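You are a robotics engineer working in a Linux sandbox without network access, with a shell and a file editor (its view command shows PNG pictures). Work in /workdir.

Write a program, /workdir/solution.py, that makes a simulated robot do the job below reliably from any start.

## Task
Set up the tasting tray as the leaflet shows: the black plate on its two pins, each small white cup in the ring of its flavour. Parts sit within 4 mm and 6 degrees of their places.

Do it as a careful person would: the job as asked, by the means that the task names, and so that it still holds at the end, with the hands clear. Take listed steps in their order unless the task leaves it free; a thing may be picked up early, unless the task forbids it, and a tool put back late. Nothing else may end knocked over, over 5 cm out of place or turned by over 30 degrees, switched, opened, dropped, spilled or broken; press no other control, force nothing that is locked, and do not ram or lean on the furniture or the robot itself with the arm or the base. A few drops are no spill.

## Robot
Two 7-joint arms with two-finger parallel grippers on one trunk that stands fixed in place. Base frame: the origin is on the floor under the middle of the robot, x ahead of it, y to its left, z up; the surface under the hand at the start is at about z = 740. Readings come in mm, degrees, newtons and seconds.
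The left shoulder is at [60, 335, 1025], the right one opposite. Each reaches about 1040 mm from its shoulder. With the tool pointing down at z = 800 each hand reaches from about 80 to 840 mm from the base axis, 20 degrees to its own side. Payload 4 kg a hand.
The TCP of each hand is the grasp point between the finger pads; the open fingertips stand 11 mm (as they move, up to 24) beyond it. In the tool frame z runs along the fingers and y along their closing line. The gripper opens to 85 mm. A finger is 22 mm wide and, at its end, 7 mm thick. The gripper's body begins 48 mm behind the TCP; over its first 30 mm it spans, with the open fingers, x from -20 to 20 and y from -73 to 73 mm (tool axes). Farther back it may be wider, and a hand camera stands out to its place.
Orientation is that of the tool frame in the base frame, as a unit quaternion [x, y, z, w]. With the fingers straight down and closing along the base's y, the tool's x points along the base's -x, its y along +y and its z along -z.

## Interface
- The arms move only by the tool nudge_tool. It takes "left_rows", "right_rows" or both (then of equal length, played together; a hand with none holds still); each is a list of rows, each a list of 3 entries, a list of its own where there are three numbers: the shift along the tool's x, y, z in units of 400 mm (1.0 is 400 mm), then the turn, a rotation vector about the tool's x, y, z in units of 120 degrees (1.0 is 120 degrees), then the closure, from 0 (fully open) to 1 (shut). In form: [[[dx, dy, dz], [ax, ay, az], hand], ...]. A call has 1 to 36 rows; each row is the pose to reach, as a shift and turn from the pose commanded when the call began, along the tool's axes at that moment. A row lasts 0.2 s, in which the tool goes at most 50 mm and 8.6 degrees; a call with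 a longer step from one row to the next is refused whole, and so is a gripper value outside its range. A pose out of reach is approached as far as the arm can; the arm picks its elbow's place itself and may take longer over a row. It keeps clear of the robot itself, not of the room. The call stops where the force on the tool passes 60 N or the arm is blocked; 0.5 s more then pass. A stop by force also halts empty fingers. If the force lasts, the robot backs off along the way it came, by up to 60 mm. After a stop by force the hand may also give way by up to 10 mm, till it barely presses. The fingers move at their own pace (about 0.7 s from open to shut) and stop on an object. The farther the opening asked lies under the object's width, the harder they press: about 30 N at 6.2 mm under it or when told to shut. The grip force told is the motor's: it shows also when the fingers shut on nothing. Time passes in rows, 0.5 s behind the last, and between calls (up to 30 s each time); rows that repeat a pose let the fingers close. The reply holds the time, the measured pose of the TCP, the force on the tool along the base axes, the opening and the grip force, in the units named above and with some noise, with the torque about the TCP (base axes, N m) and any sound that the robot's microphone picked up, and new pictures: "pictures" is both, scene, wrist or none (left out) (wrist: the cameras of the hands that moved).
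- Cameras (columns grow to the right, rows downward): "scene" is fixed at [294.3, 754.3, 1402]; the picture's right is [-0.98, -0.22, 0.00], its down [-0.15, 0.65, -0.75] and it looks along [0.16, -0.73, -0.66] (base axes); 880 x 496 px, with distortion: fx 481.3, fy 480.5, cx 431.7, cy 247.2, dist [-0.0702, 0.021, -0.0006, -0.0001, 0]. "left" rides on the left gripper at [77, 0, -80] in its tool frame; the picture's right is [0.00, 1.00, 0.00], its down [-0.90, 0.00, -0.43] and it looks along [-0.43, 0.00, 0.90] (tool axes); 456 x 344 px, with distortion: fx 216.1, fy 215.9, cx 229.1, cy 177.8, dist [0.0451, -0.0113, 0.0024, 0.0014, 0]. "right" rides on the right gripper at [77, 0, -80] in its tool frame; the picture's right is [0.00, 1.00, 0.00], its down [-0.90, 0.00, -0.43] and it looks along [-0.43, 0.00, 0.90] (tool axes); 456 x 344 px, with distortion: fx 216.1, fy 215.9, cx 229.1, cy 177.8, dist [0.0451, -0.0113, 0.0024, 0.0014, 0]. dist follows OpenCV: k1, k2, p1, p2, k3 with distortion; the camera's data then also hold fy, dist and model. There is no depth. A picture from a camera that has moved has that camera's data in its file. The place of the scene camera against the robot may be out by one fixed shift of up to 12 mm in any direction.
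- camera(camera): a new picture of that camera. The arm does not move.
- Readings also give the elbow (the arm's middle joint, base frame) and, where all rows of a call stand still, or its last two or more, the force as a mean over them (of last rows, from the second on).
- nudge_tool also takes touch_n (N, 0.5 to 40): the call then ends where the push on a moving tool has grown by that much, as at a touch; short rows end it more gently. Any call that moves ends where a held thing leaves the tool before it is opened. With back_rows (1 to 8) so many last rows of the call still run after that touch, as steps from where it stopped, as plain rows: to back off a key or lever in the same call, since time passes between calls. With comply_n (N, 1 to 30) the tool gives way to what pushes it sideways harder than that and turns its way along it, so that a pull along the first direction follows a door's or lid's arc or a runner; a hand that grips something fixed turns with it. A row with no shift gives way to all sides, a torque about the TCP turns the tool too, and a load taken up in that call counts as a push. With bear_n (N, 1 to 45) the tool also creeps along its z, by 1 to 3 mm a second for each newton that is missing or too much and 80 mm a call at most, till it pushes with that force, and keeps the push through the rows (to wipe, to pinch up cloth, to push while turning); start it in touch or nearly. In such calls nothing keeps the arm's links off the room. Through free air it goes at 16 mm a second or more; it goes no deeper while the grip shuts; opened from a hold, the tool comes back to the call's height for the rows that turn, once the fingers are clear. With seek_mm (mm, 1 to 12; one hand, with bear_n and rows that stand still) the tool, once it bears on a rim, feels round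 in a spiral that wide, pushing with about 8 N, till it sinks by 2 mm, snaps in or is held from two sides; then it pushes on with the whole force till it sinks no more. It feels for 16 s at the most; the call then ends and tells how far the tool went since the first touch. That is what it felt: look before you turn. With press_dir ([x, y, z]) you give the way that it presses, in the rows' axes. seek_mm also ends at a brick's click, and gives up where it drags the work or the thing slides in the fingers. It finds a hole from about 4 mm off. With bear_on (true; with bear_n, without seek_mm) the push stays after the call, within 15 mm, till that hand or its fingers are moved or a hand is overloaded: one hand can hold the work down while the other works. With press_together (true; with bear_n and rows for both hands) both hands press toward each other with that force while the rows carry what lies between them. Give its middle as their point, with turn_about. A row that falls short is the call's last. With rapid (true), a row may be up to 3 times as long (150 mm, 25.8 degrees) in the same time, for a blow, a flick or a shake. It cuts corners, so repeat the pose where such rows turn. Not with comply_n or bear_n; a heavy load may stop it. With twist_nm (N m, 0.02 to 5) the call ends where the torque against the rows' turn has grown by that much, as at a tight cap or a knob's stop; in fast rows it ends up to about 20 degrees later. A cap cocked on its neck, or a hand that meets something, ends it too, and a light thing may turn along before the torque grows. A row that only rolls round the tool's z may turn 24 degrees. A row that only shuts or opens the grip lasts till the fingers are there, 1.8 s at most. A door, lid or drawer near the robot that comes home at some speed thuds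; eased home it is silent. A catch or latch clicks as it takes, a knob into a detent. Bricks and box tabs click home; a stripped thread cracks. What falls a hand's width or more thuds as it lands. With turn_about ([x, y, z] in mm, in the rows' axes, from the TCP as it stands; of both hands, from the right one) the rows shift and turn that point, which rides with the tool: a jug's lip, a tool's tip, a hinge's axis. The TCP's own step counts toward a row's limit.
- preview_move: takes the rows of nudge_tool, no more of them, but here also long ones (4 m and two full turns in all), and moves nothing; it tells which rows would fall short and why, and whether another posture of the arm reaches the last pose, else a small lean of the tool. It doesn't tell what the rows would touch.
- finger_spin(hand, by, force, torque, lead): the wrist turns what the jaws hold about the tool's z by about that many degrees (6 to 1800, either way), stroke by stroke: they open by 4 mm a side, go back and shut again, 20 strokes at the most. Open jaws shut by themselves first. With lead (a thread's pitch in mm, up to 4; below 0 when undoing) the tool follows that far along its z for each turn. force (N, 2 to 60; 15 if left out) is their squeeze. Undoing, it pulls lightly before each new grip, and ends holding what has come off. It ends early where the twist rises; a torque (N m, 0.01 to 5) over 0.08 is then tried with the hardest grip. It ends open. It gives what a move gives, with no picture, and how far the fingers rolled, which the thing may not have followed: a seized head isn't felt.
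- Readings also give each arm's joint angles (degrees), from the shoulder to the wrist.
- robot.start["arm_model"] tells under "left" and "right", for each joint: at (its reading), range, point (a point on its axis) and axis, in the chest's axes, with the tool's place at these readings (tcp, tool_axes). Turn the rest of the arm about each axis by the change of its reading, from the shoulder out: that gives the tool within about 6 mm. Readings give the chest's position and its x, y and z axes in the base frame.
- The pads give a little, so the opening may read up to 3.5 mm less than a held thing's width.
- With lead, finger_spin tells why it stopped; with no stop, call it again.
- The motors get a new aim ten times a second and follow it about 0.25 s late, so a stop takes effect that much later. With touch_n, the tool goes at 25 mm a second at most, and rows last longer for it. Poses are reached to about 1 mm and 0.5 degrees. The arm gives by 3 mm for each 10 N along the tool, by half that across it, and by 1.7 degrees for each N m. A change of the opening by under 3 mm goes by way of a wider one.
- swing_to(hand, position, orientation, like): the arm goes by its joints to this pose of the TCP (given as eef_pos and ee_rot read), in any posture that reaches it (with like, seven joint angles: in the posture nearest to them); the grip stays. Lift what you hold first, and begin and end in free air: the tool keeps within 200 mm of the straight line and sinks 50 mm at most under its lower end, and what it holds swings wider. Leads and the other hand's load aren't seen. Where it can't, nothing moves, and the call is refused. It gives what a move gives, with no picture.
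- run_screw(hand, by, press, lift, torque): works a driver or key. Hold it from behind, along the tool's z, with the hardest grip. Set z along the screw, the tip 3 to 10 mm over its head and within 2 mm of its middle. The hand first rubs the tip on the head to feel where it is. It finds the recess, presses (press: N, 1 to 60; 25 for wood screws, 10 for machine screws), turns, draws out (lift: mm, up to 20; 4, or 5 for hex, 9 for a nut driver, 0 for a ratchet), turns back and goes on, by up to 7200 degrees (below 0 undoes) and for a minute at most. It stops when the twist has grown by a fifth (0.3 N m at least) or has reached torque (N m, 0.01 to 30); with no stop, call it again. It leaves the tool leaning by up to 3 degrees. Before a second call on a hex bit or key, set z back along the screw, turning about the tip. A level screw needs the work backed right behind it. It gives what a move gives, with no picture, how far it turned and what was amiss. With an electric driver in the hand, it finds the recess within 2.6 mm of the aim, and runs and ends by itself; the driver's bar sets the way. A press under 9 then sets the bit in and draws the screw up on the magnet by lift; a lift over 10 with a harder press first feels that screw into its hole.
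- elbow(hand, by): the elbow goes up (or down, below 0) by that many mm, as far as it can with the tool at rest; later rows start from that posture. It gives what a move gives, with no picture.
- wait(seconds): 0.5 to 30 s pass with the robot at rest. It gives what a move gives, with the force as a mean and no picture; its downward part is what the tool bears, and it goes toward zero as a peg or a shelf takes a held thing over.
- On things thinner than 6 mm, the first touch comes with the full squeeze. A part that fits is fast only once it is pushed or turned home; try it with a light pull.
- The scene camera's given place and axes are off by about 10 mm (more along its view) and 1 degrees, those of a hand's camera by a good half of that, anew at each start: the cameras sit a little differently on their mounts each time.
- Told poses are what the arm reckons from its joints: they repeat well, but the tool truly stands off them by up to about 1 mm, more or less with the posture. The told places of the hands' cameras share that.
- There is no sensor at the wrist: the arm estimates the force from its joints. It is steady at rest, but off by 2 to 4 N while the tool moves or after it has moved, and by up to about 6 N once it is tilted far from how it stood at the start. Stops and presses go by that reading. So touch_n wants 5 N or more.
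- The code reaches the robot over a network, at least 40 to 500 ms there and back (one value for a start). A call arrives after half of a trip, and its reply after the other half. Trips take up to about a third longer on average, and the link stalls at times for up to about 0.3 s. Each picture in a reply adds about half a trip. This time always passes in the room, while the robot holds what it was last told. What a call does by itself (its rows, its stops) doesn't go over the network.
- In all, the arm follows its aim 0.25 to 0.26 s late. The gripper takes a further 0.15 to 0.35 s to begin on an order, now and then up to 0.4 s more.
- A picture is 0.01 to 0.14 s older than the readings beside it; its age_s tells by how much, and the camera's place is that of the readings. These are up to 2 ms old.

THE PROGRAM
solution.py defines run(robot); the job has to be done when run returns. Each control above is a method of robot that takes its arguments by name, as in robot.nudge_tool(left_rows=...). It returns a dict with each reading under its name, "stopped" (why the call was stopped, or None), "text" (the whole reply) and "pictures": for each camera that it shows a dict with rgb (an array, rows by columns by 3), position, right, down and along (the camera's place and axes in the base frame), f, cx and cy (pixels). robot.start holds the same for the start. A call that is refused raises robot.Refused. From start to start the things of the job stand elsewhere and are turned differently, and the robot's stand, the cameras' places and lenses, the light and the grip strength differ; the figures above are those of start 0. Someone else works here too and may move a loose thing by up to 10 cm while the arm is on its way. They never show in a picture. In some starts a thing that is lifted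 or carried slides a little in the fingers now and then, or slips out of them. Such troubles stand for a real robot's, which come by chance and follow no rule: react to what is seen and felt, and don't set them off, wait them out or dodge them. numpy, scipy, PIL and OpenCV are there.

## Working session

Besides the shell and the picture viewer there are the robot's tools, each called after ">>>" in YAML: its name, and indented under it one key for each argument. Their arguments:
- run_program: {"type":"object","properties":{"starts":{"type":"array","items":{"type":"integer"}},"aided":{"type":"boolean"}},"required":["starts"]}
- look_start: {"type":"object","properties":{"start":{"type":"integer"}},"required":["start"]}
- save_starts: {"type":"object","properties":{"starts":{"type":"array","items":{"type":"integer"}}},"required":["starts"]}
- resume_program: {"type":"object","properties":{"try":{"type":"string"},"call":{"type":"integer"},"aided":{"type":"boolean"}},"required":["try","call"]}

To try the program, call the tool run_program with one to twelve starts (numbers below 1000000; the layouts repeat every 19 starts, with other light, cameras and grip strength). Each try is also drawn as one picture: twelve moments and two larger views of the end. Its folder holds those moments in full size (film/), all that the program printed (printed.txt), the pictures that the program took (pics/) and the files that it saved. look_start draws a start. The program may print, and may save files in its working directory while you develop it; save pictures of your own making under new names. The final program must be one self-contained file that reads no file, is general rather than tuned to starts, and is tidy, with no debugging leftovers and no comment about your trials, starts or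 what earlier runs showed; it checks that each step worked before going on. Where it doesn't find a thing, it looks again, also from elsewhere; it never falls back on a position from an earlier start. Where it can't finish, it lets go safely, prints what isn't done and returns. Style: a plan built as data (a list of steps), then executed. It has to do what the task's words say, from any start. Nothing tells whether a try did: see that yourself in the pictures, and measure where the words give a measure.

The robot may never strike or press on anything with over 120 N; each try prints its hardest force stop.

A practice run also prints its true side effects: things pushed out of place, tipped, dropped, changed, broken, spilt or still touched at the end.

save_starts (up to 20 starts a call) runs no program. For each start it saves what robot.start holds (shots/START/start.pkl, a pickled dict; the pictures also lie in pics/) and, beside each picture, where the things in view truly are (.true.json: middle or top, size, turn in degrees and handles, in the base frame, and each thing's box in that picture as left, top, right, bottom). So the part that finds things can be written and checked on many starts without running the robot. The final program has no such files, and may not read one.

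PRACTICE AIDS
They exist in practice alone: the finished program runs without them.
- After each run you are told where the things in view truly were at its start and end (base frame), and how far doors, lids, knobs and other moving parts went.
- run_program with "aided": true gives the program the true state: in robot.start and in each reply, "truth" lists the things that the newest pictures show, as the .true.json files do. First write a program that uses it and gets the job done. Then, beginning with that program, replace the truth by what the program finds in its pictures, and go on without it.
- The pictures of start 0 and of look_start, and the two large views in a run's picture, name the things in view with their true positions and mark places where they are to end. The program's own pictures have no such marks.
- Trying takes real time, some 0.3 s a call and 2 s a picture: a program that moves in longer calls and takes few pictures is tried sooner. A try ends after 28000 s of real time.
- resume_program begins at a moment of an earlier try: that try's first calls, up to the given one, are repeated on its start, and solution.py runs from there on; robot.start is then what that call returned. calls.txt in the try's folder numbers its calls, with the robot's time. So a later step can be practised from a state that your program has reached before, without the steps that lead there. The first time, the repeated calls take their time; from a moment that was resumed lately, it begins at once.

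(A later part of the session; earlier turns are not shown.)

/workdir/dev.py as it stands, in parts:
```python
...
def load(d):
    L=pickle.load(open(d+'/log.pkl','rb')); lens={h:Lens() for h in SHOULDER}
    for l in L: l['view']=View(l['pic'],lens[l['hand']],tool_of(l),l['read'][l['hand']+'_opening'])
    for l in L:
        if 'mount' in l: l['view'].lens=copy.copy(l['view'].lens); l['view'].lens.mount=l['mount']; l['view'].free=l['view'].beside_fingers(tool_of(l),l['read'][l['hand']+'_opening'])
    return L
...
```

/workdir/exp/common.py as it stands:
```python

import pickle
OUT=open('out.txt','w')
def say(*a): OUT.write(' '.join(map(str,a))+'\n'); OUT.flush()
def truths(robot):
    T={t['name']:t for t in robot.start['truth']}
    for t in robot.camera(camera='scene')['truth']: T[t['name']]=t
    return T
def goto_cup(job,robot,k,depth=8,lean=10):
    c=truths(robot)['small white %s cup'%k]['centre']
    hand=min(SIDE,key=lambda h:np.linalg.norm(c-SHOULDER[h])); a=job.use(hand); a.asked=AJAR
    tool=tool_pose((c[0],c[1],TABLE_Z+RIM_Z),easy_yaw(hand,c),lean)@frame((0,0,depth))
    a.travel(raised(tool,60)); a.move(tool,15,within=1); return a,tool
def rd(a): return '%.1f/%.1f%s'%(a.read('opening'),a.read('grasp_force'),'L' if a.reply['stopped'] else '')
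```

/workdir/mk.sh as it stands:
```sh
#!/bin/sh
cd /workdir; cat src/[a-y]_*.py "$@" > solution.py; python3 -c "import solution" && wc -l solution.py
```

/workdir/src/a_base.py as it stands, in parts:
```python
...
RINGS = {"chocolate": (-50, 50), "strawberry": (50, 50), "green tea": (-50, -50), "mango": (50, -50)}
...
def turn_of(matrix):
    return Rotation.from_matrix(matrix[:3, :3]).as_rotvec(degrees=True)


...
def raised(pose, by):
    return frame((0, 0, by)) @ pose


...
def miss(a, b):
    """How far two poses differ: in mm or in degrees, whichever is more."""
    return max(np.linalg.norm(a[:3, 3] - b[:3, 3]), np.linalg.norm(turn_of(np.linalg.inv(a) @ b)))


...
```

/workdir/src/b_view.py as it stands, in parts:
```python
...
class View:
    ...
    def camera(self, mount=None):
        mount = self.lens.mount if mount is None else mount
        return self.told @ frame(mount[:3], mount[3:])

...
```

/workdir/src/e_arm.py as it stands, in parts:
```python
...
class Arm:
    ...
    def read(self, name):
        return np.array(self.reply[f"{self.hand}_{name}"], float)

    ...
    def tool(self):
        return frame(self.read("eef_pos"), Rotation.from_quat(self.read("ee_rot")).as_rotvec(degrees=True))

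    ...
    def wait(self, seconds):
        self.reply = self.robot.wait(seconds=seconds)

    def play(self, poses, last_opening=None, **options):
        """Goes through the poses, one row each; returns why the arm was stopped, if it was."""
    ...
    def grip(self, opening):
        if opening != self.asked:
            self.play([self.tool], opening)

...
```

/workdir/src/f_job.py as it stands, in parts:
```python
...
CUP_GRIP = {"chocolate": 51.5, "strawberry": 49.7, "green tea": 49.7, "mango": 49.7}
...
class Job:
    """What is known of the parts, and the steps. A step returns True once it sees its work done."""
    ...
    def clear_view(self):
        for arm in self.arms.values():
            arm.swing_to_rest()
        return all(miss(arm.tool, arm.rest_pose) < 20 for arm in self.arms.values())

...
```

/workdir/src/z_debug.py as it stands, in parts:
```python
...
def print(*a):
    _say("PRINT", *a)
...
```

```bash
cd /workdir && cat > exp/e15.py <<'E'
def run(robot):
    job=Job(robot); job.clear_view(); D=[]
    for k in ('strawberry','green tea','mango'):
        for i in range(3):
            try: a,tool=goto_cup(job,robot,k)
            except Trouble as e: say(e,rd(job.arm))
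        good=0
        for n in range(20):
            a.grip(76); a.play([tool,raised(tool,4),raised(tool,4)]); t=a.reply['time']
            a.play([raised(tool,1),raised(tool,-2)][:2-n%2],CUP_GRIP[k],touch_n=0.5)
            s='%s %s(%.1f)'%(k[:5],rd(a).rstrip('L'),a.reply['time']-t); t=a.reply['time']
            if a.read('opening')<74:
                ims=[robot.camera(camera=a.hand)['pictures'][a.hand]['rgb'][190:290,100:360] for i in range(15)]; good+=1
                a.wait(0.5); s+='>'+rd(a)+' dt%.2f'%((a.reply['time']-t-0.6)/15)
                D.append((s,ims))
            if good==4 or a.read('grasp_force')<1 and a.read('opening')<CUP_GRIP[k]+1: break
        a.grip(76)
    pickle.dump(D,open('ims.pkl','wb'))
E
./mk.sh exp/common.py exp/e15.py
```

```text
1181 solution.py
```

>>> run_program:
  starts: [198,1,4]
  aided: true

```text
start 198: the program ran to its end; ended at 138 s after 218 calls; force stops 0; side effects: taste mango broken; picture: runs/052_start198/film.png
truly, at the start (base frame, mm): wooden tasting board middle [581.0, 225.0, 767.0], turned 108.0 degrees; black ring plate middle [569.0, 506.0, 761.0], turned 129.0 degrees; small white chocolate cup middle [448.0, 40.0, 779.0], turned 135.0 degrees; small white strawberry cup middle [395.0, 261.0, 780.0], turned -124.0 degrees; small white green tea cup middle [595.0, -16.0, 781.0], turned 107.0 degrees; small white mango cup middle [425.0, -80.0, 782.0], turned 69.0 degrees; leaflet middle [855.0, 235.0, 873.0], turned -93.0 degrees
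truly, at the end (base frame, mm): wooden tasting board middle [581.0, 225.0, 767.0], turned 108.0 degrees; black ring plate middle [569.0, 506.0, 761.0], turned 129.0 degrees; small white chocolate cup middle [448.0, 40.0, 779.0], turned 135.0 degrees; small white strawberry cup middle [396.0, 261.0, 780.0], turned -125.0 degrees; small white mango cup middle [425.0, -80.0, 782.0], turned 69.0 degrees

start 1: the program ran to its end; ended at 210 s after 286 calls; force stops 0; side effects: taste mango broken; picture: runs/052_start1/film.png
truly, at the start (base frame, mm): wooden tasting board middle [684.0, 129.0, 767.0], turned -115.0 degrees; black ring plate middle [610.0, 473.0, 761.0], turned -8.0 degrees; small white chocolate cup middle [481.0, 116.0, 779.0], turned -93.0 degrees; small white strawberry cup middle [724.0, -246.0, 780.0], turned -29.0 degrees; small white green tea cup middle [623.0, -296.0, 781.0], turned -169.0 degrees; small white mango cup middle [788.0, -119.0, 782.0], turned -151.0 degrees
truly, at the end (base frame, mm): wooden tasting board middle [684.0, 129.0, 767.0], turned -115.0 degrees; black ring plate middle [610.0, 473.0, 761.0], turned -8.0 degrees; small white chocolate cup middle [481.0, 116.0, 779.0], turned -93.0 degrees; small white strawberry cup middle [725.0, -246.0, 780.0], turned -29.0 degrees; small white green tea cup middle [623.0, -296.0, 781.0], turned -167.0 degrees; small white mango cup middle [789.0, -119.0, 782.0], turned -153.0 degrees; spoon carton middle [970.0, -310.0, 770.0], turned -96.0 degrees; leaflet middle [965.0, 134.0, 873.0], turned -89.0 degrees

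start 4: the program ran to its end; ended at 147 s after 272 calls; force stops 0; side effects: none; picture: runs/052_start4/film.png
truly, at the start (base frame, mm): wooden tasting board middle [680.0, 81.0, 767.0], turned -128.0 degrees; black ring plate middle [818.0, 386.0, 761.0], turned 57.0 degrees; small white chocolate cup middle [604.0, -379.0, 779.0], turned -134.0 degrees; small white strawberry cup middle [781.0, -363.0, 780.0], turned -161.0 degrees; small white green tea cup middle [754.0, -217.0, 781.0], turned 40.0 degrees; small white mango cup middle [536.0, -170.0, 782.0], turned -154.0 degrees
truly, at the end (base frame, mm): wooden tasting board middle [680.0, 81.0, 767.0], turned -128.0 degrees; black ring plate middle [818.0, 386.0, 761.0], turned 57.0 degrees; small white chocolate cup middle [604.0, -379.0, 779.0], turned -134.0 degrees; small white strawberry cup middle [744.0, -435.0, 780.0], turned -162.0 degrees; small white green tea cup middle [754.0, -217.0, 781.0], turned 40.0 degrees; small white mango cup middle [536.0, -170.0, 782.0], turned -152.0 degrees
```

```bash
cd /workdir && cat > gap.py <<'E'
import pickle,sys,glob,numpy as np,cv2
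from scipy import ndimage
def width(im):
    g=np.float32(im).mean(axis=2)[40:52].mean(axis=0); d=ndimage.gaussian_filter1d(g,1.5,order=1)
    def pk(v,lo,hi):
        i=lo+np.argmax(v[lo:hi]); return i+0.5*(v[i+1]-v[i-1])/(2*v[i]-v[i-1]-v[i+1])
    l=int(np.argmin(ndimage.uniform_filter1d(g,9)[:125])); r=135+int(np.argmin(ndimage.uniform_filter1d(g,9)[135:]))
    return pk(d,r,min(258,r+22))-pk(-d,max(1,l-22),l)
for d in sorted(glob.glob('runs/%s_*'%sys.argv[1])):
    print(d)
    for s,ims in pickle.load(open(d+'/ims.pkl','rb')):
        w=np.array([width(i) for i in ims]); end=float(s.split('>')[-1].split('/')[0])
        print(s,' '.join('%.1f'%x for x in end+(w-w[-1])/1.9))
E
python3 gap.py 052
```

```text
runs/052_start1
straw 56.7/1.7(0.9)>52.0/10.4 dt0.40 53.9 52.9 52.4 52.1 52.0 52.1 52.1 52.0 52.0 52.0 52.2 52.0 52.1 52.0 52.0
straw 55.6/14.4(1.1)>51.5/8.0 dt0.39 53.2 50.8 50.9 51.5 51.6 51.5 51.6 51.5 51.5 51.6 51.5 51.5 51.6 51.6 51.5
straw 54.1/12.6(1.0)>51.5/8.2 dt0.40 52.3 50.6 51.1 51.5 51.4 51.5 51.5 51.4 51.4 51.4 51.5 51.4 51.4 51.4 51.5
straw 54.9/15.3(1.1)>51.2/9.0 dt0.39 53.0 50.9 51.2 52.0 51.4 51.1 51.2 51.2 51.2 51.2 51.2 51.2 51.2 51.1 51.2
green 54.3/14.5(0.9)>52.0/11.7 dt0.40 53.1 52.0 52.0 51.9 52.1 52.0 51.9 51.9 51.9 52.0 52.0 52.1 52.0 52.0 52.0
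green 55.1/12.3(1.1)>52.0/11.3 dt0.39 53.1 52.7 52.2 52.0 52.1 52.0 52.0 52.1 52.1 52.1 52.0 52.0 52.0 52.1 52.0
green 54.1/14.1(0.8)>52.0/11.9 dt0.41 52.8 52.5 52.1 52.1 52.1 52.1 52.1 52.1 52.1 52.1 52.1 52.0 52.1 52.1 52.0
green 61.1/2.6(1.1)>52.0/12.6 dt0.39 53.5 52.7 52.6 52.1 52.0 52.1 52.1 52.1 52.0 52.0 52.0 52.0 52.1 52.1 52.0
mango 52.5/9.7(1.0)>52.0/9.3 dt0.40 64.2 64.2 52.1 52.0 52.0 52.1 52.1 52.0 52.0 52.1 52.0 52.0 52.1 52.0 52.0
mango 53.3/13.0(1.0)>52.0/9.5 dt0.39 52.4 52.3 52.0 52.0 52.0 51.9 51.9 52.0 52.0 51.9 52.0 51.9 52.0 52.1 52.0
mango 62.9/2.6(1.1)>50.4/2.4 dt0.40 65.1 50.7 62.2 62.6 78.0 78.0 53.2 62.3 62.2 62.3 62.3 50.4 50.4 62.3 50.4
mango 51.2/2.9(1.0)>49.9/0.0 dt0.40 38.8 36.5 67.4 54.7 49.3 32.3 52.9 50.0 50.0 49.9 49.9 50.0 49.9 49.9 49.9
runs/052_start198
straw 52.0/10.2(1.2)>52.0/11.9 dt0.23 52.4 52.4 52.4 52.0 51.9 52.0 52.0 52.0 52.0 52.0 51.9 52.0 52.0 52.0 52.0
straw 52.4/7.5(1.4)>52.0/10.6 dt0.23 52.9 52.9 51.8 51.4 51.4 51.9 52.1 52.0 52.1 52.0 52.0 52.0 51.9 52.0 52.0
straw 54.4/21.6(1.1)>52.0/9.8 dt0.23 53.1 52.1 52.0 52.0 52.0 52.0 52.0 52.0 52.0 52.0 52.0 52.0 52.0 52.1 52.0
straw 52.0/9.1(1.3)>51.6/11.2 dt0.22 52.1 51.7 51.6 51.5 51.6 51.6 51.6 51.6 51.6 51.6 51.6 51.6 51.6 51.6 51.6
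green 52.4/10.7(0.9)>52.4/12.6 dt0.24 52.8 52.8 52.4 52.4 52.4 52.4 52.4 52.4 52.4 52.4 52.4 52.4 52.4 52.4 52.4
green 56.4/2.5(0.9)>52.4/11.8 dt0.23 59.8 52.8 52.7 52.7 52.7 52.4 52.4 52.4 52.4 52.4 52.4 52.4 52.4 52.4 52.4
green 52.4/10.2(0.9)>52.4/11.6 dt0.24 52.8 52.8 52.6 52.5 52.5 52.4 52.4 52.4 52.4 52.4 52.4 52.4 52.4 52.4 52.4
green 52.4/11.7(1.0)>52.4/11.9 dt0.23 52.8 52.8 52.8 52.4 52.5 52.4 52.4 52.4 52.4 52.4 52.5 52.4 52.4 52.4 52.4
mango 55.6/14.1(1.0)>50.0/0.0 dt0.23 53.6 51.6 50.1 49.3 45.2 43.7 43.4 39.2 52.6 51.8 52.7 50.0 50.0 50.1 50.0
runs/052_start4
straw 63.5/2.6(0.9)>51.5/9.3 dt0.21 55.9 51.8 51.5 51.5 51.5 51.5 51.5 51.6 51.4 51.5 51.5 51.6 51.4 51.5 51.5
straw 51.5/10.0(1.1)>52.0/9.4 dt0.20 52.0 52.0 52.0 51.9 51.9 51.9 51.9 51.9 51.9 52.0 51.9 51.9 51.9 51.9 52.0
straw 52.8/13.5(1.0)>52.0/8.8 dt0.20 52.2 52.0 52.0 52.0 52.0 52.0 52.0 51.9 52.0 52.0 52.0 52.0 52.1 52.0 52.0
straw 51.5/9.6(1.1)>52.0/8.9 dt0.20 52.1 52.0 52.1 52.0 52.1 52.1 52.0 52.1 52.1 52.1 52.0 52.1 52.1 52.2 52.0
green 54.5/19.7(0.9)>52.5/10.2 dt0.20 53.2 52.5 52.5 52.5 52.6 52.5 52.6 52.5 52.6 52.5 52.5 52.6 52.5 52.6 52.5
green 54.5/18.0(0.8)>52.8/9.4 dt0.20 54.0 53.0 52.7 52.9 52.6 52.7 52.8 52.8 52.8 52.9 52.9 53.2 52.8 52.9 52.8
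green 52.5/10.0(1.0)>52.8/9.4 dt0.20 53.2 52.8 52.9 52.8 52.9 52.9 52.9 52.8 52.8 52.9 52.9 53.1 52.9 53.0 52.8
green 52.5/8.7(1.0)>52.8/8.6 dt0.21 52.8 52.8 52.9 52.9 53.0 52.9 52.9 53.0 53.2 53.0 52.8 52.8 53.0 52.8 52.8
mango 52.5/8.5(1.0)>52.5/7.8 dt0.20 52.5 52.5 52.5 52.5 52.5 52.6 52.6 52.5 52.4 52.5 52.5 52.5 52.5 52.5 52.5
mango 52.5/10.4(1.0)>52.5/7.8 dt0.21 52.6 52.3 52.6 52.5 52.5 52.4 52.4 52.5 52.5 52.5 52.4 52.5 52.6 52.5 52.5
mango 52.0/9.2(1.0)>52.0/8.6 dt0.21 52.1 51.9 51.9 52.0 52.0 51.9 52.1 51.9 51.9 52.0 52.0 52.0 52.0 51.9 52.0
mango 53.5/16.3(1.0)>52.0/8.1 dt0.20 52.1 52.0 52.1 52.0 52.0 52.0 52.0 52.0 51.9 52.0 52.1 52.0 52.1 52.0 52.0
```

```bash
cd /workdir && cat exp/e2.py; for d in 021_start1 023_start1 023_start107 023_start9 024_start3 030_start1 030_start3 030_start14; do echo "## $d"; cat runs/$d/out.txt; done
```

```text
def run(robot):
    job=Job(robot); job.clear_view()
    for k in ('strawberry','green tea','mango'):
        a,tool=goto_cup(job,robot,k); a,tool=goto_cup(job,robot,k) if apart(tool,frame(truths(robot)['small white %s cup'%k]['centre']))>5 else (a,tool)
        o=[]
        for w in (85,66,76,60,85,66):
            a.asked=w; a.play([tool]*3+[raised(tool,4)]*2)
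            t0=a.reply['time']; a.asked=49.7; a.play([tool]); s=[rd(a),'(%.1f)'%(a.reply['time']-t0)]
            for j in range(3):
                a.reply=robot.wait(seconds=0.5); s.append(rd(a))
            o.append('%d: '%w+' '.join(s))
            if a.read('grasp_force')<1: break
        say(k[:5],' | '.join(o)); a.grip(76)
## 021_start1
strawberry 51.5/10.4 2.5 52.0/8.5 8.5 52.0/8.0 14.4 52.0/8.5 20.3
green tea 51.2/12.9 1.8 51.5/8.5 7.7 51.5/8.6 13.5 51.5/8.3 19.4
mango 45.5/19.7 2.1 49.9/0.0L 7.9 49.9/0.1 13.8 49.9/0.0 19.8
## 023_start1
straw 85: 52.5/8.7 (1.4) 51.5/11.0 51.5/10.6 51.5/10.8 | 66: 51.2/10.9 (1.4) 51.5/8.7 51.5/8.3 51.5/8.3 | 76: 51.2/11.0 (1.5) 51.5/7.8 51.5/8.0 51.5/7.8 | 60: 46.0/19.7 (1.6) 49.9/0.1 49.9/0.4 49.9/0.1
green 85: 51.2/12.9 (1.4) 51.5/8.0 51.5/8.7 51.5/8.3 | 66: 51.2/12.4 (1.5) 51.5/9.9 51.5/8.8 51.5/9.4 | 76: 50.7/13.4 (1.4) 51.5/9.5 51.2/8.9 51.2/9.1 | 60: 51.2/9.8 (1.4) 51.5/7.7 51.5/8.1 51.5/7.6 | 85: 50.7/13.2 (1.5) 51.5/8.2 51.5/8.2 51.5/8.3 | 66: 51.2/7.4 (1.5) 51.5/7.7 51.5/8.0 51.5/8.1
mango 85: 50.4/11.7 (1.5) 49.9/0.1 49.9/0.2 49.9/0.0
## 023_start107
straw 85: 52.1/9.7 (1.6) 52.1/9.5 52.1/9.7 52.1/9.0 | 66: 52.5/8.8 (1.5) 52.5/9.6 52.5/9.5 52.5/9.6 | 76: 52.5/9.0 (1.6) 52.5/9.3 52.5/9.5 52.5/9.4 | 60: 52.5/8.9 (1.5) 52.5/9.3 52.5/8.6 52.5/9.4 | 85: 52.5/8.6 (1.5) 52.5/8.7 52.5/8.4 52.5/8.6 | 66: 52.5/8.3 (1.5) 52.5/8.7 52.5/8.7 52.5/8.5
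green 85: 52.5/9.1 (1.6) 52.5/9.2 52.5/8.5 52.5/9.4 | 66: 52.5/8.9 (1.5) 52.5/9.2 52.5/9.1 52.5/9.0 | 76: 52.5/8.2 (1.5) 52.5/8.5 52.5/8.5 52.5/9.2 | 60: 52.5/9.3 (1.5) 52.5/8.8 52.5/8.5 52.5/9.0 | 85: 52.1/8.4 (1.5) 52.1/8.6 52.1/8.4 52.1/8.6 | 66: 52.5/9.5 (1.5) 52.5/9.2 52.5/8.6 52.5/8.6
mango 85: 52.1/7.7 (1.5) 52.1/7.9 52.1/8.4 52.1/8.4 | 66: 52.1/8.4 (1.5) 52.1/8.0 52.1/8.9 52.1/8.5 | 76: 52.1/8.1 (1.6) 52.1/8.2 52.1/9.0 52.1/8.7 | 60: 52.1/9.1 (1.5) 52.1/9.0 52.1/9.8 52.1/9.2 | 85: 51.7/7.8 (1.5) 52.1/8.6 52.1/8.8 52.1/8.9 | 66: 52.1/9.0 (1.5) 52.1/9.3 52.1/8.9 52.1/9.1
## 023_start9
straw 85: 52.0/7.6 (1.6) 52.0/8.7 52.0/8.0 52.0/7.9 | 66: 52.0/7.3 (1.6) 52.0/7.9 52.0/8.3 52.0/8.7 | 76: 52.0/6.6 (1.6) 52.0/8.2 52.0/8.4 52.0/8.4 | 60: 51.5/11.0 (1.6) 51.5/9.8 51.5/10.1 51.5/9.6 | 85: 50.7/10.6 (1.6) 51.2/8.5 51.2/8.5 51.2/8.3 | 66: 50.7/10.2 (1.6) 51.2/8.4 51.2/8.6 51.2/8.1
green 85: 50.7/13.2 (1.6) 51.5/6.6 51.5/6.1 51.5/5.9 | 66: 51.5/5.8 (1.6) 51.5/6.1 51.5/6.1 51.5/5.9 | 76: 51.2/9.0 (1.6) 51.5/7.1 51.5/6.7 51.5/7.1 | 60: 51.2/9.2 (1.7) 51.5/6.3 51.5/7.1 51.5/6.6 | 85: 50.7/12.5 (1.7) 51.2/8.5 51.2/7.8 51.2/7.7 | 66: 51.2/8.7 (3.1) 51.2/7.7 51.2/8.2 51.2/7.7
mango 85: 51.2/12.8 (1.5) 52.0/8.4 52.0/8.5 52.0/8.3 | 66: 52.0/7.1 (1.6) 52.0/8.3 52.0/8.9 52.0/8.8 | 76: 52.0/7.4 (1.7) 52.0/8.4 52.0/8.6 52.0/8.6 | 60: 52.0/12.0 (1.5) 51.5/10.8 51.5/11.0 51.5/11.0 | 85: 52.0/8.2 (1.7) 51.5/8.7 51.5/9.0 51.5/8.7 | 66: 52.0/9.4 (1.6) 52.0/8.2 52.0/8.5 52.0/8.9
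## 024_start3
knob 22.6 2.6,2.5 3.2,3.0 3.4,2.8 4.1,4.2 4.0,3.9 3.7,3.8 3.9,4.0 3.6,3.9 3.3,3.5 3.5,3.6 3.5,3.5 3.8,3.7
knob 21.8 7.3,7.1 10.7,10.6 10.6,10.0 10.2,10.1 10.8,9.7 10.0,10.3 7.2,6.5 10.2,9.8 7.6,7.3 7.1,6.8 14.7,7.4 11.9,7.8
knob 20.5 15.0,14.9 14.9,14.1 14.6,15.2 14.2,14.1 14.4,14.6 14.2,14.4 14.4,14.0 14.6,14.8 15.0,14.3 14.0,14.0 14.9,13.8 14.0,14.5
choc 54.5 55.1/2.6,55.1/3.3 55.1/3.8,55.1/3.0 55.1/3.2,55.1/3.1 50.0/16.9,54.4/0.1 54.4/0.0,54.4/0.0 54.4/0.0,54.4/0.1
choc 53.5 53.6/0.0,53.6/0.2 53.6/0.0,53.6/0.1 53.6/0.0,53.6/0.1 53.6/0.1,53.6/0.0 53.6/0.1,53.6/0.1 53.6/0.0,53.6/0.1
choc 52 52.5/0.2,52.5/0.0 52.5/0.1,52.5/0.1 52.5/0.1,52.5/0.0 52.5/0.0,52.5/0.0 52.5/0.1,52.5/0.0 51.4/0.1,51.4/0.1
strawberry 54.5 52.5/25.7,54.4/0.1,54.4/0.2 54.4/0.0,54.4/0.0,54.4/0.2 54.4/0.0,54.4/0.0,54.4/0.1 54.8/0.1,54.8/0.0,54.8/0.0 54.8/0.0,54.8/0.0,54.8/0.1 54.8/0.0,54.8/0.1,54.8/0.0
green tea 53 54.0/3.4,54.0/3.1,54.0/3.5 54.0/3.4,54.0/3.8,54.0/3.2 54.0/3.1,54.0/3.4,54.0/3.3 52.5/0.0L,52.9/0.0,52.9/0.4 52.9/0.1,52.9/0.3,52.9/0.1 52.9/0.0,52.9/0.0,52.9/0.0
mango 51 53.3/7.3,53.3/6.9,53.3/7.1 52.9/7.0,52.9/6.4,52.9/6.8 51.4/25.0,51.4/0.0,51.4/0.1 51.4/0.1,51.4/0.0,51.4/0.1 51.4/0.1,51.4/0.1,51.4/0.1 51.4/0.0,51.4/0.1,51.4/0.0
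## 030_start1
straw 55.6/0.8 55.1/1.1 55.1/1.0 55.6/0.7u12 55.1/0.9 54.1/3.2 54.1/2.7 54.1/3.4 54.1/3.5 54.1/3.0
green 55.1/0.8u6 55.1/0.5u4 55.1/0.1u2z 55.6/0.4u2 55.6/0.1u2z 54.1/1.9 51.5/23.5u0z
mango 55.1/0.8u1 55.1/0.7u2 55.1/0.1u1z 55.6/0.5u1z 55.6/0.3u1z 54.1/2.3u0 54.3/0.0L!u0z
## 030_start3
straw 55.5/0.3u11z 55.5/0.1u2 55.5/0.0u2z 54.8/0.2 54.8/0.7u11 53.6/0.1Lu1z
green 55.5/0.4u0z 55.5/0.2u2z 54.8/0.6 54.8/0.7 55.1/0.5u7 54.0/0.1Lu0z
mango 55.1/1.3 55.5/0.7z 55.5/1.7 55.1/1.4 55.1/0.4 54.0/2.7 54.0/0.0Lu0z
## 030_start14
straw 55.6/0.5u1z 55.6/0.4u2z 54.8/1.0 55.2/0.2u8 55.2/0.2u3 54.0/2.0 54.0/0.1Lu0z
green 55.6/1.3u8 55.6/0.0u3z 55.6/0.1u1z 54.8/1.1 55.2/0.6u5 53.6/3.7z
mango 55.2/0.6u5z 55.2/0.3u10z 55.6/0.2u5 55.6/0.2u1z 54.8/0.8 53.6/3.8 54.0/1.9 54.0/0.1Lu0z
```

```bash
cd /workdir && cat > exp/e16.py <<'E'
def run(robot):
    job=Job(robot); job.clear_view()
    def call(ops,poses,**kw):
        t=a.reply['time']; st=[np.linalg.inv(a.tool)@p for p in poses]
        a.reply=robot.nudge_tool(**{a.hand+'_rows':[[(s[:3,3]/400).tolist(),(turn_of(s)/120).tolist(),1-o/85.3] for s,o in zip(st,ops)]},**kw)
        return a.reply['time']-t
    for k,ops in zip(RINGS,VAR):
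        for i in range(3):
            try: a,tool=goto_cup(job,robot,k)
            except Trouble as e: say(e,rd(job.arm))
        o=[]
        for n in range(10):
            call([76]*5,[a.tool]*3+[raised(tool,len(ops))]*2)
            t=call(ops,[raised(tool,len(ops)-1-i) for i in range(len(ops))]); s=rd(a)
            a.wait(1.5); o.append(s+'>'+rd(a))
            if a.read('grasp_force')<2: break
        say(k[:5],ops,'t%.1f'%t,*o); a.asked=50; a.grip(76)
VAR=[[50.3],[48.0],[47.0],[47.5,47.5,47.5,50.7]]
E
./mk.sh exp/common.py exp/e16.py
```

```text
1181 solution.py
```

>>> run_program:
  starts: [198,1,9]
  aided: true

```text
start 198: the program ran to its end; ended at 145 s after 91 calls; force stops 0; side effects: taste chocolate broken; taste strawberry broken; taste green tea broken; taste mango broken; picture: runs/053_start198/film.png
truly, at the start (base frame, mm): wooden tasting board middle [581.0, 225.0, 767.0], turned 108.0 degrees; black ring plate middle [569.0, 506.0, 761.0], turned 129.0 degrees; small white chocolate cup middle [448.0, 40.0, 779.0], turned 135.0 degrees; small white strawberry cup middle [395.0, 261.0, 780.0], turned -124.0 degrees; small white green tea cup middle [595.0, -16.0, 781.0], turned 107.0 degrees; small white mango cup middle [425.0, -80.0, 782.0], turned 69.0 degrees; leaflet middle [855.0, 235.0, 873.0], turned -93.0 degrees
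truly, at the end (base frame, mm): wooden tasting board middle [581.0, 225.0, 767.0], turned 108.0 degrees; black ring plate middle [569.0, 506.0, 761.0], turned 129.0 degrees; small white chocolate cup middle [448.0, 40.0, 779.0], turned 135.0 degrees; small white strawberry cup middle [395.0, 260.0, 780.0], turned -124.0 degrees; small white green tea cup middle [597.0, -16.0, 781.0], turned 107.0 degrees; small white mango cup middle [425.0, -80.0, 782.0], turned 69.0 degrees

start 1: the program ran to its end; ended at 224 s after 125 calls; force stops 0; side effects: taste strawberry broken; taste green tea broken; taste mango broken; picture: runs/053_start1/film.png
truly, at the start (base frame, mm): wooden tasting board middle [684.0, 129.0, 767.0], turned -115.0 degrees; black ring plate middle [610.0, 473.0, 761.0], turned -8.0 degrees; small white chocolate cup middle [481.0, 116.0, 779.0], turned -93.0 degrees; small white strawberry cup middle [724.0, -246.0, 780.0], turned -29.0 degrees; small white green tea cup middle [623.0, -296.0, 781.0], turned -169.0 degrees; small white mango cup middle [788.0, -119.0, 782.0], turned -151.0 degrees
truly, at the end (base frame, mm): wooden tasting board middle [684.0, 129.0, 767.0], turned -115.0 degrees; black ring plate middle [610.0, 473.0, 761.0], turned -8.0 degrees; small white chocolate cup middle [480.0, 117.0, 779.0], turned -91.0 degrees; small white strawberry cup middle [724.0, -247.0, 780.0], turned -28.0 degrees; small white green tea cup middle [623.0, -296.0, 781.0], turned -167.0 degrees; small white mango cup middle [789.0, -119.0, 782.0], turned -152.0 degrees; spoon carton middle [970.0, -310.0, 770.0], turned -96.0 degrees; leaflet middle [965.0, 134.0, 873.0], turned -89.0 degrees

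start 9: the program ran to its end; ended at 327 s after 160 calls; force stops 0; side effects: taste green tea broken; taste mango broken; picture: runs/053_start9/film.png
truly, at the start (base frame, mm): wooden tasting board middle [461.0, 255.0, 767.0], turned 4.0 degrees; black ring plate middle [533.0, 529.0, 761.0], turned -46.0 degrees; small white chocolate cup middle [781.0, -76.0, 779.0], turned 175.0 degrees; small white strawberry cup middle [425.0, 1.0, 780.0], turned -69.0 degrees; small white green tea cup middle [736.0, 179.0, 781.0], turned -168.0 degrees; small white mango cup middle [566.0, 71.0, 782.0], turned 50.0 degrees
truly, at the end (base frame, mm): wooden tasting board middle [461.0, 255.0, 767.0], turned 4.0 degrees; black ring plate middle [533.0, 529.0, 761.0], turned -46.0 degrees; small white chocolate cup middle [782.0, -76.0, 779.0], turned 173.0 degrees; small white strawberry cup middle [426.0, 0.0, 780.0], turned -69.0 degrees; small white green tea cup middle [738.0, 180.0, 781.0], turned -166.0 degrees; small white mango cup middle [569.0, 70.0, 782.0], turned 51.0 degrees; black draw lever middle [604.0, -660.0, 812.0], turned -90.0 degrees; steel draw valve middle [540.0, -660.0, 770.0], turned -90.0 degrees; cream draw lever middle [604.0, -720.0, 812.0], turned -90.0 degrees; leaflet middle [913.0, 266.0, 873.0], turned -90.0 degrees; steel draw valve middle [540.0, -720.0, 770.0], turned -90.0 degrees; green drying board middle [540.0, -720.0, 750.0], turned -90.0 degrees; brown draw lever middle [604.0, -780.0, 812.0], turned -90.0 degrees; spoon carton middle [920.0, -160.0, 770.0], turned -96.0 degrees; steel draw valve middle [540.0, -780.0, 770.0], turned -90.0 degrees
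```

```bash
cd /workdir && for d in runs/053_*; do echo $d; cat $d/out.txt; done
```

```text
runs/053_start1
choco [50.3] t1.5 52.5/16.0>52.5/8.0 52.5/10.0>52.5/10.4 52.5/10.3>52.5/9.6 52.0/9.9>52.5/8.3 52.0/9.9>52.5/7.3 52.0/9.4>52.0/10.0 52.0/10.5>52.5/7.4 52.0/9.9>52.0/9.4 52.0/10.3>52.0/7.1 52.0/10.0>52.0/7.4
straw [48.0] t1.6 49.1/14.3>48.4/0.1
green [47.0] t1.5 49.1/20.1>48.9/8.0 48.1/13.0>48.4/9.4 48.4/12.6>48.9/8.7 48.4/12.7>48.9/9.2 48.4/11.3>48.9/7.8 48.9/7.1>48.9/7.1 48.9/10.0>48.9/8.5 48.4/11.2>48.4/9.3 48.4/11.0>48.9/7.8 48.1/12.7>48.4/9.0
mango [47.5, 47.5, 47.5, 50.7] t2.0 54.3/2.2>50.7/0.6
runs/053_start198
choco [50.3] t1.3 49.6/35.7>50.4/0.0
straw [48.0] t1.3 51.2/13.2>50.4/14.2 50.8/10.7>50.8/12.4 50.8/10.6>50.8/12.7 49.2/15.8>48.4/0.0
green [47.0] t1.3 48.8/15.7>49.2/12.3 48.8/12.9>49.2/10.9 49.2/9.3>49.2/9.5 49.2/8.7>49.2/11.8 47.2/31.8>47.6/0.0
mango [47.5, 47.5, 47.5, 50.7] t2.1 50.8/0.0>51.2/0.0
runs/053_start9
choco [50.3] t1.5 52.5/14.4>52.8/10.4 52.8/7.5>52.8/8.6 52.8/8.8>52.8/10.9 52.8/8.7>52.8/9.0 52.8/8.6>52.8/9.3 52.8/8.2>52.8/8.8 52.5/8.8>52.5/8.8 52.8/6.7>52.5/9.6 52.5/9.0>52.5/9.1 52.5/9.3>52.5/8.6
straw [48.0] t1.9 49.7/14.6>49.7/7.9 49.1/9.1>49.9/7.1 49.9/6.6>49.7/7.6 49.9/6.3>49.9/7.2 49.9/6.5>49.9/6.5 49.9/6.6>49.7/7.7 48.9/11.1>49.9/5.8 49.9/6.3>49.7/8.4 49.1/11.1>49.7/7.3 49.1/10.0>49.7/8.1
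green [47.0] t1.7 50.7/21.9>49.1/9.7 49.1/7.5>49.1/8.7 49.1/8.7>49.1/8.3 49.1/7.3>49.1/8.3 49.1/7.7>49.1/8.4 49.1/6.6>49.1/8.1 49.1/7.6>48.9/8.2 49.1/8.0>49.1/8.1 49.1/7.2>48.9/8.8 49.1/7.2>48.9/8.5
mango [47.5, 47.5, 47.5, 50.7] t2.3 52.5/9.4>52.5/7.9 52.8/7.0>52.8/6.9 52.8/0.1>51.2/0.1
```

```bash
cd /workdir && cat > exp/e17.py <<'E'
def run(robot):
    job=Job(robot); job.clear_view(); D=[]; turn_no=0
    def call(ops,poses,**kw):
        st=[np.linalg.inv(a.tool)@p for p in poses]
        a.reply=robot.nudge_tool(**{a.hand+'_rows':[[(s[:3,3]/400).tolist(),(turn_of(s)/120).tolist(),1-o/85.3] for s,o in zip(ops and st,ops)]},**kw)
    for k in list(RINGS)[::-1]:
        for i in range(3):
            try: a,tool=goto_cup(job,robot,k,lean=0 if i<2 or miss(a.tool,tool)<3 else 20)
            except Trouble as e: a=job.arm; tool=raised(a.tool,50)
        if miss(a.tool,tool)>5: continue
        ask=CUP_GRIP[k]; valid=True
        for n in range(36):
            v=list(VAR)[turn_no%len(VAR)] if valid else 'stop'
            w,start,poses,kw=ALL[v](tool)
            try:
                call([w]*6,[a.tool]*3+[start]*3)
                call([ask]*len(poses),poses,**kw); r0=(float(a.read('opening')),float(a.read('grasp_force')),bool(a.reply['stopped']))
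                a.wait(2.0); op,f=float(a.read('opening')),float(a.read('grasp_force'))
                if a.tool[2,3]>start[2,3]+5: call([ask]*2,[raised(start,6)]*2)
            except robot.Refused as e: say(v,e); turn_no+=1; continue
            if valid: D.append((v,k,ask,r0,op,f)); turn_no+=1
            valid=f>1.2
            ask-=3 if not valid else max(0,(8.5-f)*0.6)*(f<7)
            if ask<30: break
        a.asked=50; a.grip(76)
    pickle.dump(D,open('D.pkl','wb'))
R=raised
ALL={'plain':lambda t:(76,R(t,3),[t],{}),
 'stop':lambda t:(76,R(t,4),[R(t,1)],dict(touch_n=0.5)),
 'rise':lambda t:(76,R(t,-5),[R(t,z) for z in range(-3,14,2)],{}),
 'comply':lambda t:(76,R(t,3),[t],dict(comply_n=8)),
 'tips':lambda t:(76,R(t,20),[R(t,17)],dict(touch_n=0.5)),
 'deep':lambda t:(76,R(t,-5),[R(t,-8)],dict(touch_n=0.5)),
}
VAR=list(ALL)
E
cat > dstat.py <<'E'
import pickle,glob,sys,collections,numpy as np
T=collections.defaultdict(str)
for r in sys.argv[1:]:
  for d in sorted(glob.glob('runs/%s_*'%r)):
    try: D=pickle.load(open(d+'/D.pkl','rb'))
    except Exception: print(d,'none'); continue
    S=collections.defaultdict(str); G=collections.defaultdict(list)
    for v,k,ask,r0,op,f in D:
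        S[v]+='X' if f<2.5 else 'd' if op-ask<1.6 else '.'; G[v].append((op-ask,f))
    print(d[5:],' '.join('%s %s %.1f/%.0f'%(v,s,*np.median(G[v],axis=0)) for v,s in S.items()),open(d+'/out.txt').read()[:150])
    for v in S: T[v]+=S[v]
print({v:(s.count('X'),s.count('d'),len(s)) for v,s in T.items()})
E
./mk.sh exp/common.py exp/e17.py
```

```text
1198 solution.py
```

>>> run_program:
  starts: [198,1,9,12]
  aided: true

```text
start 198: the program ran to its end; ended at 1039 s after 518 calls; force stops 0; side effects: taste chocolate broken; taste strawberry broken; taste green tea broken; taste mango broken; picture: runs/054_start198/film.png
truly, at the start (base frame, mm): wooden tasting board middle [581.0, 225.0, 767.0], turned 108.0 degrees; black ring plate middle [569.0, 506.0, 761.0], turned 129.0 degrees; small white chocolate cup middle [448.0, 40.0, 779.0], turned 135.0 degrees; small white strawberry cup middle [395.0, 261.0, 780.0], turned -124.0 degrees; small white green tea cup middle [595.0, -16.0, 781.0], turned 107.0 degrees; small white mango cup middle [425.0, -80.0, 782.0], turned 69.0 degrees; leaflet middle [855.0, 235.0, 873.0], turned -93.0 degrees
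truly, at the end (base frame, mm): wooden tasting board middle [581.0, 225.0, 767.0], turned 108.0 degrees; black ring plate middle [569.0, 506.0, 761.0], turned 129.0 degrees; small white chocolate cup middle [450.0, 39.0, 779.0], turned 134.0 degrees; small white strawberry cup middle [396.0, 260.0, 780.0], turned -129.0 degrees; small white green tea cup middle [595.0, -17.0, 781.0], turned 112.0 degrees; small white mango cup middle [425.0, -81.0, 782.0], turned 64.0 degrees; black draw lever middle [554.0, -710.0, 812.0], turned -90.0 degrees; steel draw valve middle [490.0, -710.0, 770.0], turned -90.0 degrees; cream draw lever middle [554.0, -770.0, 812.0], turned -90.0 degrees; steel draw valve middle [490.0, -770.0, 770.0], turned -90.0 degrees; green drying board middle [490.0, -770.0, 750.0], turned -90.0 degrees; brown draw lever middle [554.0, -830.0, 812.0], turned -90.0 degrees; leaflet middle [855.0, 235.0, 873.0], turned -93.0 degrees

start 1: the program crashed; ended at 16 s after 4 calls; force stops 0; side effects: none; picture: runs/054_start1/film.png
truly, at the start (base frame, mm): wooden tasting board middle [684.0, 129.0, 767.0], turned -115.0 degrees; black ring plate middle [610.0, 473.0, 761.0], turned -8.0 degrees; small white chocolate cup middle [481.0, 116.0, 779.0], turned -93.0 degrees; small white strawberry cup middle [724.0, -246.0, 780.0], turned -29.0 degrees; small white green tea cup middle [623.0, -296.0, 781.0], turned -169.0 degrees; small white mango cup middle [788.0, -119.0, 782.0], turned -151.0 degrees
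truly, at the end (base frame, mm): wooden tasting board middle [684.0, 129.0, 767.0], turned -115.0 degrees; black ring plate middle [610.0, 473.0, 761.0], turned -8.0 degrees; small white chocolate cup middle [481.0, 116.0, 779.0], turned -93.0 degrees; small white strawberry cup middle [724.0, -246.0, 780.0], turned -29.0 degrees; small white green tea cup middle [623.0, -296.0, 781.0], turned -169.0 degrees; small white mango cup middle [788.0, -119.0, 782.0], turned -151.0 degrees
Traceback (most recent call last):
  File "solution.py", line 1171, in run
    try: a,tool=goto_cup(job,robot,k,lean=0 if i<2 or miss(a.tool,tool)<3 else 20)
                ~~~~~~~~^^^^^^^^^^^^^^^^^^^^^^^^^^^^^^^^^^^^^^^^^^^^^^^^^^^^^^^^^^
  File "solution.py", line 1162, in goto_cup
    a.travel(raised(tool,60)); a.move(tool,15,within=1); return a,tool
    ~~~~~~~~^^^^^^^^^^^^^^^^^
  File "solution.py", line 763, in travel
    self.move(raised(pose, max(0, z - pose[2, 3])), pace, within=6)
    ~~~~~~~~~^^^^^^^^^^^^^^^^^^^^^^^^^^^^^^^^^^^^^^^^^^^^^^^^^^^^^^
  File "solution.py", line 752, in move
    stopped = self.play((way + [goal, goal])[:22])
  File "solution.py", line 732, in play
    self.reply = self.robot.nudge_tool(**{f"{self.hand}_rows": rows}, **options)
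                 ~~~~~~~~~~~~~~~~~~~~~^^^^^^^^^^^^^^^^^^^^^^^^^^^^^^^^^^^^^^^^^^
Refused: row 13 steps farther than a row can; nothing moved

start 9: the program crashed; ended at 887 s after 390 calls; force stops 0; side effects: taste strawberry broken; taste mango broken; picture: runs/054_start9/film.png
truly, at the start (base frame, mm): wooden tasting board middle [461.0, 255.0, 767.0], turned 4.0 degrees; black ring plate middle [533.0, 529.0, 761.0], turned -46.0 degrees; small white chocolate cup middle [781.0, -76.0, 779.0], turned 175.0 degrees; small white strawberry cup middle [425.0, 1.0, 780.0], turned -69.0 degrees; small white green tea cup middle [736.0, 179.0, 781.0], turned -168.0 degrees; small white mango cup middle [566.0, 71.0, 782.0], turned 50.0 degrees
truly, at the end (base frame, mm): wooden tasting board middle [461.0, 255.0, 767.0], turned 4.0 degrees; black ring plate middle [533.0, 529.0, 761.0], turned -46.0 degrees; small white chocolate cup middle [781.0, -76.0, 779.0], turned 175.0 degrees; small white strawberry cup middle [429.0, -2.0, 780.0], turned -69.0 degrees; small white green tea cup middle [737.0, 179.0, 781.0], turned -166.0 degrees; small white mango cup middle [571.0, 69.0, 782.0], turned 54.0 degrees; black draw lever middle [604.0, -660.0, 812.0], turned -90.0 degrees; steel draw valve middle [540.0, -660.0, 770.0], turned -90.0 degrees; cream draw lever middle [604.0, -720.0, 812.0], turned -90.0 degrees; steel draw valve middle [540.0, -720.0, 770.0], turned -90.0 degrees; green drying board middle [540.0, -720.0, 750.0], turned -90.0 degrees; brown draw lever middle [604.0, -780.0, 812.0], turned -90.0 degrees; steel draw valve middle [540.0, -780.0, 770.0], turned -90.0 degrees
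Traceback (most recent call last):
  File "solution.py", line 1171, in run
    try: a,tool=goto_cup(job,robot,k,lean=0 if i<2 or miss(a.tool,tool)<3 else 20)
                ~~~~~~~~^^^^^^^^^^^^^^^^^^^^^^^^^^^^^^^^^^^^^^^^^^^^^^^^^^^^^^^^^^
  File "solution.py", line 1162, in goto_cup
    a.travel(raised(tool,60)); a.move(tool,15,within=1); return a,tool
    ~~~~~~~~^^^^^^^^^^^^^^^^^
  File "solution.py", line 763, in travel
    self.move(raised(pose, max(0, z - pose[2, 3])), pace, within=6)
    ~~~~~~~~~^^^^^^^^^^^^^^^^^^^^^^^^^^^^^^^^^^^^^^^^^^^^^^^^^^^^^^
  File "solution.py", line 752, in move
    stopped = self.play((way + [goal, goal])[:22])
  File "solution.py", line 732, in play
    self.reply = self.robot.nudge_tool(**{f"{self.hand}_rows": rows}, **options)
                 ~~~~~~~~~~~~~~~~~~~~~^^^^^^^^^^^^^^^^^^^^^^^^^^^^^^^^^^^^^^^^^^
Refused: row 14 steps farther than a row can; nothing moved

start 12: the program ran to its end; ended at 1067 s after 515 calls; force stops 0; side effects: none; picture: runs/054_start12/film.png
truly, at the start (base frame, mm): wooden tasting board middle [570.0, 222.0, 767.0], turned 85.0 degrees; black ring plate middle [594.0, 614.0, 761.0], turned 3.0 degrees; small white chocolate cup middle [525.0, -22.0, 779.0], turned 86.0 degrees; small white strawberry cup middle [376.0, 64.0, 780.0], turned -1.0 degrees; small white green tea cup middle [552.0, 61.0, 781.0], turned 159.0 degrees; small white mango cup middle [365.0, 318.0, 782.0], turned -50.0 degrees; leaflet middle [855.0, 190.0, 873.0], turned -89.0 degrees
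truly, at the end (base frame, mm): wooden tasting board middle [570.0, 222.0, 767.0], turned 85.0 degrees; black ring plate middle [594.0, 614.0, 761.0], turned 3.0 degrees; small white chocolate cup middle [529.0, -20.0, 779.0], turned 80.0 degrees; small white strawberry cup middle [377.0, 64.0, 780.0], turned 4.0 degrees; small white green tea cup middle [553.0, 60.0, 781.0], turned 160.0 degrees; small white mango cup middle [368.0, 318.0, 782.0], turned -48.0 degrees; spoon carton middle [870.0, -160.0, 770.0], turned -96.0 degrees; leaflet middle [855.0, 190.0, 873.0], turned -89.0 degrees
```

```bash
cd /workdir && python3 dstat.py 054
```

```text
runs/054_start1 none
054_start12 plain ........................ 2.3/9 stop ........................ 2.3/9 rise ........................ 2.3/8 comply ........................ 2.3/9 tips ........................ 2.3/10 deep ........................ 2.2/8 
054_start198 plain X.....X...........d..... 1.8/11 stop ....................... 2.0/12 rise .X..........X....X..... 1.8/11 comply .d..........d....d..... 1.9/11 tips ...........X.....d..... 2.2/13 deep .....d...........d..... 1.9/11 
runs/054_start9 none
{'plain': (2, 1, 48), 'stop': (0, 0, 47), 'rise': (3, 0, 47), 'comply': (0, 3, 47), 'tips': (1, 1, 47), 'deep': (0, 2, 47)}
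```

```bash
cd /workdir && cat > exp/e18.py <<'E'
def run(robot):
    job=Job(robot); job.clear_view(); D=[]; turn_no=0
    def call(ops,poses,**kw):
        st=[np.linalg.inv(a.tool)@p for p in poses]
        a.reply=robot.nudge_tool(**{a.hand+'_rows':[[(s[:3,3]/400).tolist(),(turn_of(s)/120).tolist(),max(0,1-o/85.3)] for s,o in zip(st,ops)]},**kw)
    def now(): return float(a.read('opening')),float(a.read('grasp_force'))
    for k in list(RINGS)[::-1]:
        for i in range(3):
            c=truths(robot)['small white %s cup'%k]['centre']
            try: a,tool=goto_cup(job,robot,k,lean=20 if c[0]>700 else 0)
            except (Trouble,robot.Refused) as e: a=job.arm; tool=raised(a.tool,50)
        if miss(a.tool,tool)>5: continue
        ask=CUP_GRIP[k]; valid=True
        for n in range(42):
            v=list(VAR)[turn_no%len(VAR)] if valid else 'stop'
            w,start,offs,poses,kw=ALL[v](tool)
            try:
                call([76]*3+[ask+w]*3,[a.tool]*3+[start]*3)
                call([ask+o for o in offs],poses,**kw); r0=[now()]
                for j in range(2): a.wait(0.5); r0.append(now())
                a.wait(1.0); op,f=now()
            except robot.Refused as e: say(v,e); turn_no+=1; continue
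            if valid: D.append((v,k,ask,r0,op,f)); turn_no+=1
            valid=f>1.2
            ask-=3 if not valid else 0.8*max(0,2.25-(op-ask))
            if ask<28: break
        a.asked=50; a.grip(76)
        pickle.dump(D,open('D.pkl','wb'))
R=raised; S=dict(touch_n=0.5)
def steps(offs): return lambda t:(26,R(t,len(offs)*1.5),offs,[R(t,1.5*(len(offs)-1-i)) for i in range(len(offs))],{})
ALL={'stop':lambda t:(26,R(t,4),[0],[R(t,1)],S),
 'near':lambda t:(12,R(t,4),[0],[R(t,1)],S),
 'up':lambda t:(26,R(t,-2),[0],[R(t,2)],S),
 'two1':steps([3.3,0]),'two2':steps([3.3,3.3,0]),
}
VAR=list(ALL)
E
cat > dstat.py <<'E'
import pickle,glob,sys,collections,numpy as np
T=collections.defaultdict(str)
for r in sys.argv[1:]:
  for d in sorted(glob.glob('runs/%s_*'%r)):
    try: D=pickle.load(open(d+'/D.pkl','rb'))
    except Exception: print(d,'none'); continue
    S=collections.defaultdict(str); G=collections.defaultdict(list)
    for v,k,ask,r0,op,f in D:
        kick=any(o<op-0.6 or (g>f+3.5 and o<op+0.3) for o,g in r0)
        S[v]+='X' if f<2.5 else 'd' if op-ask<1.5 else 'k' if kick else '.'; G[v].append((op-ask,f))
    print(d[5:],' '.join('%s %s %.1f/%.0f'%(v,s,*np.median(G[v],axis=0)) for v,s in S.items()),open(d+'/out.txt').read()[:150])
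    for v in S: T[v]+=S[v]
print({v:(s.count('X'),s.count('d'),s.count('k'),len(s)) for v,s in T.items()})
E
./mk.sh exp/common.py exp/e18.py
```

```text
1199 solution.py
```

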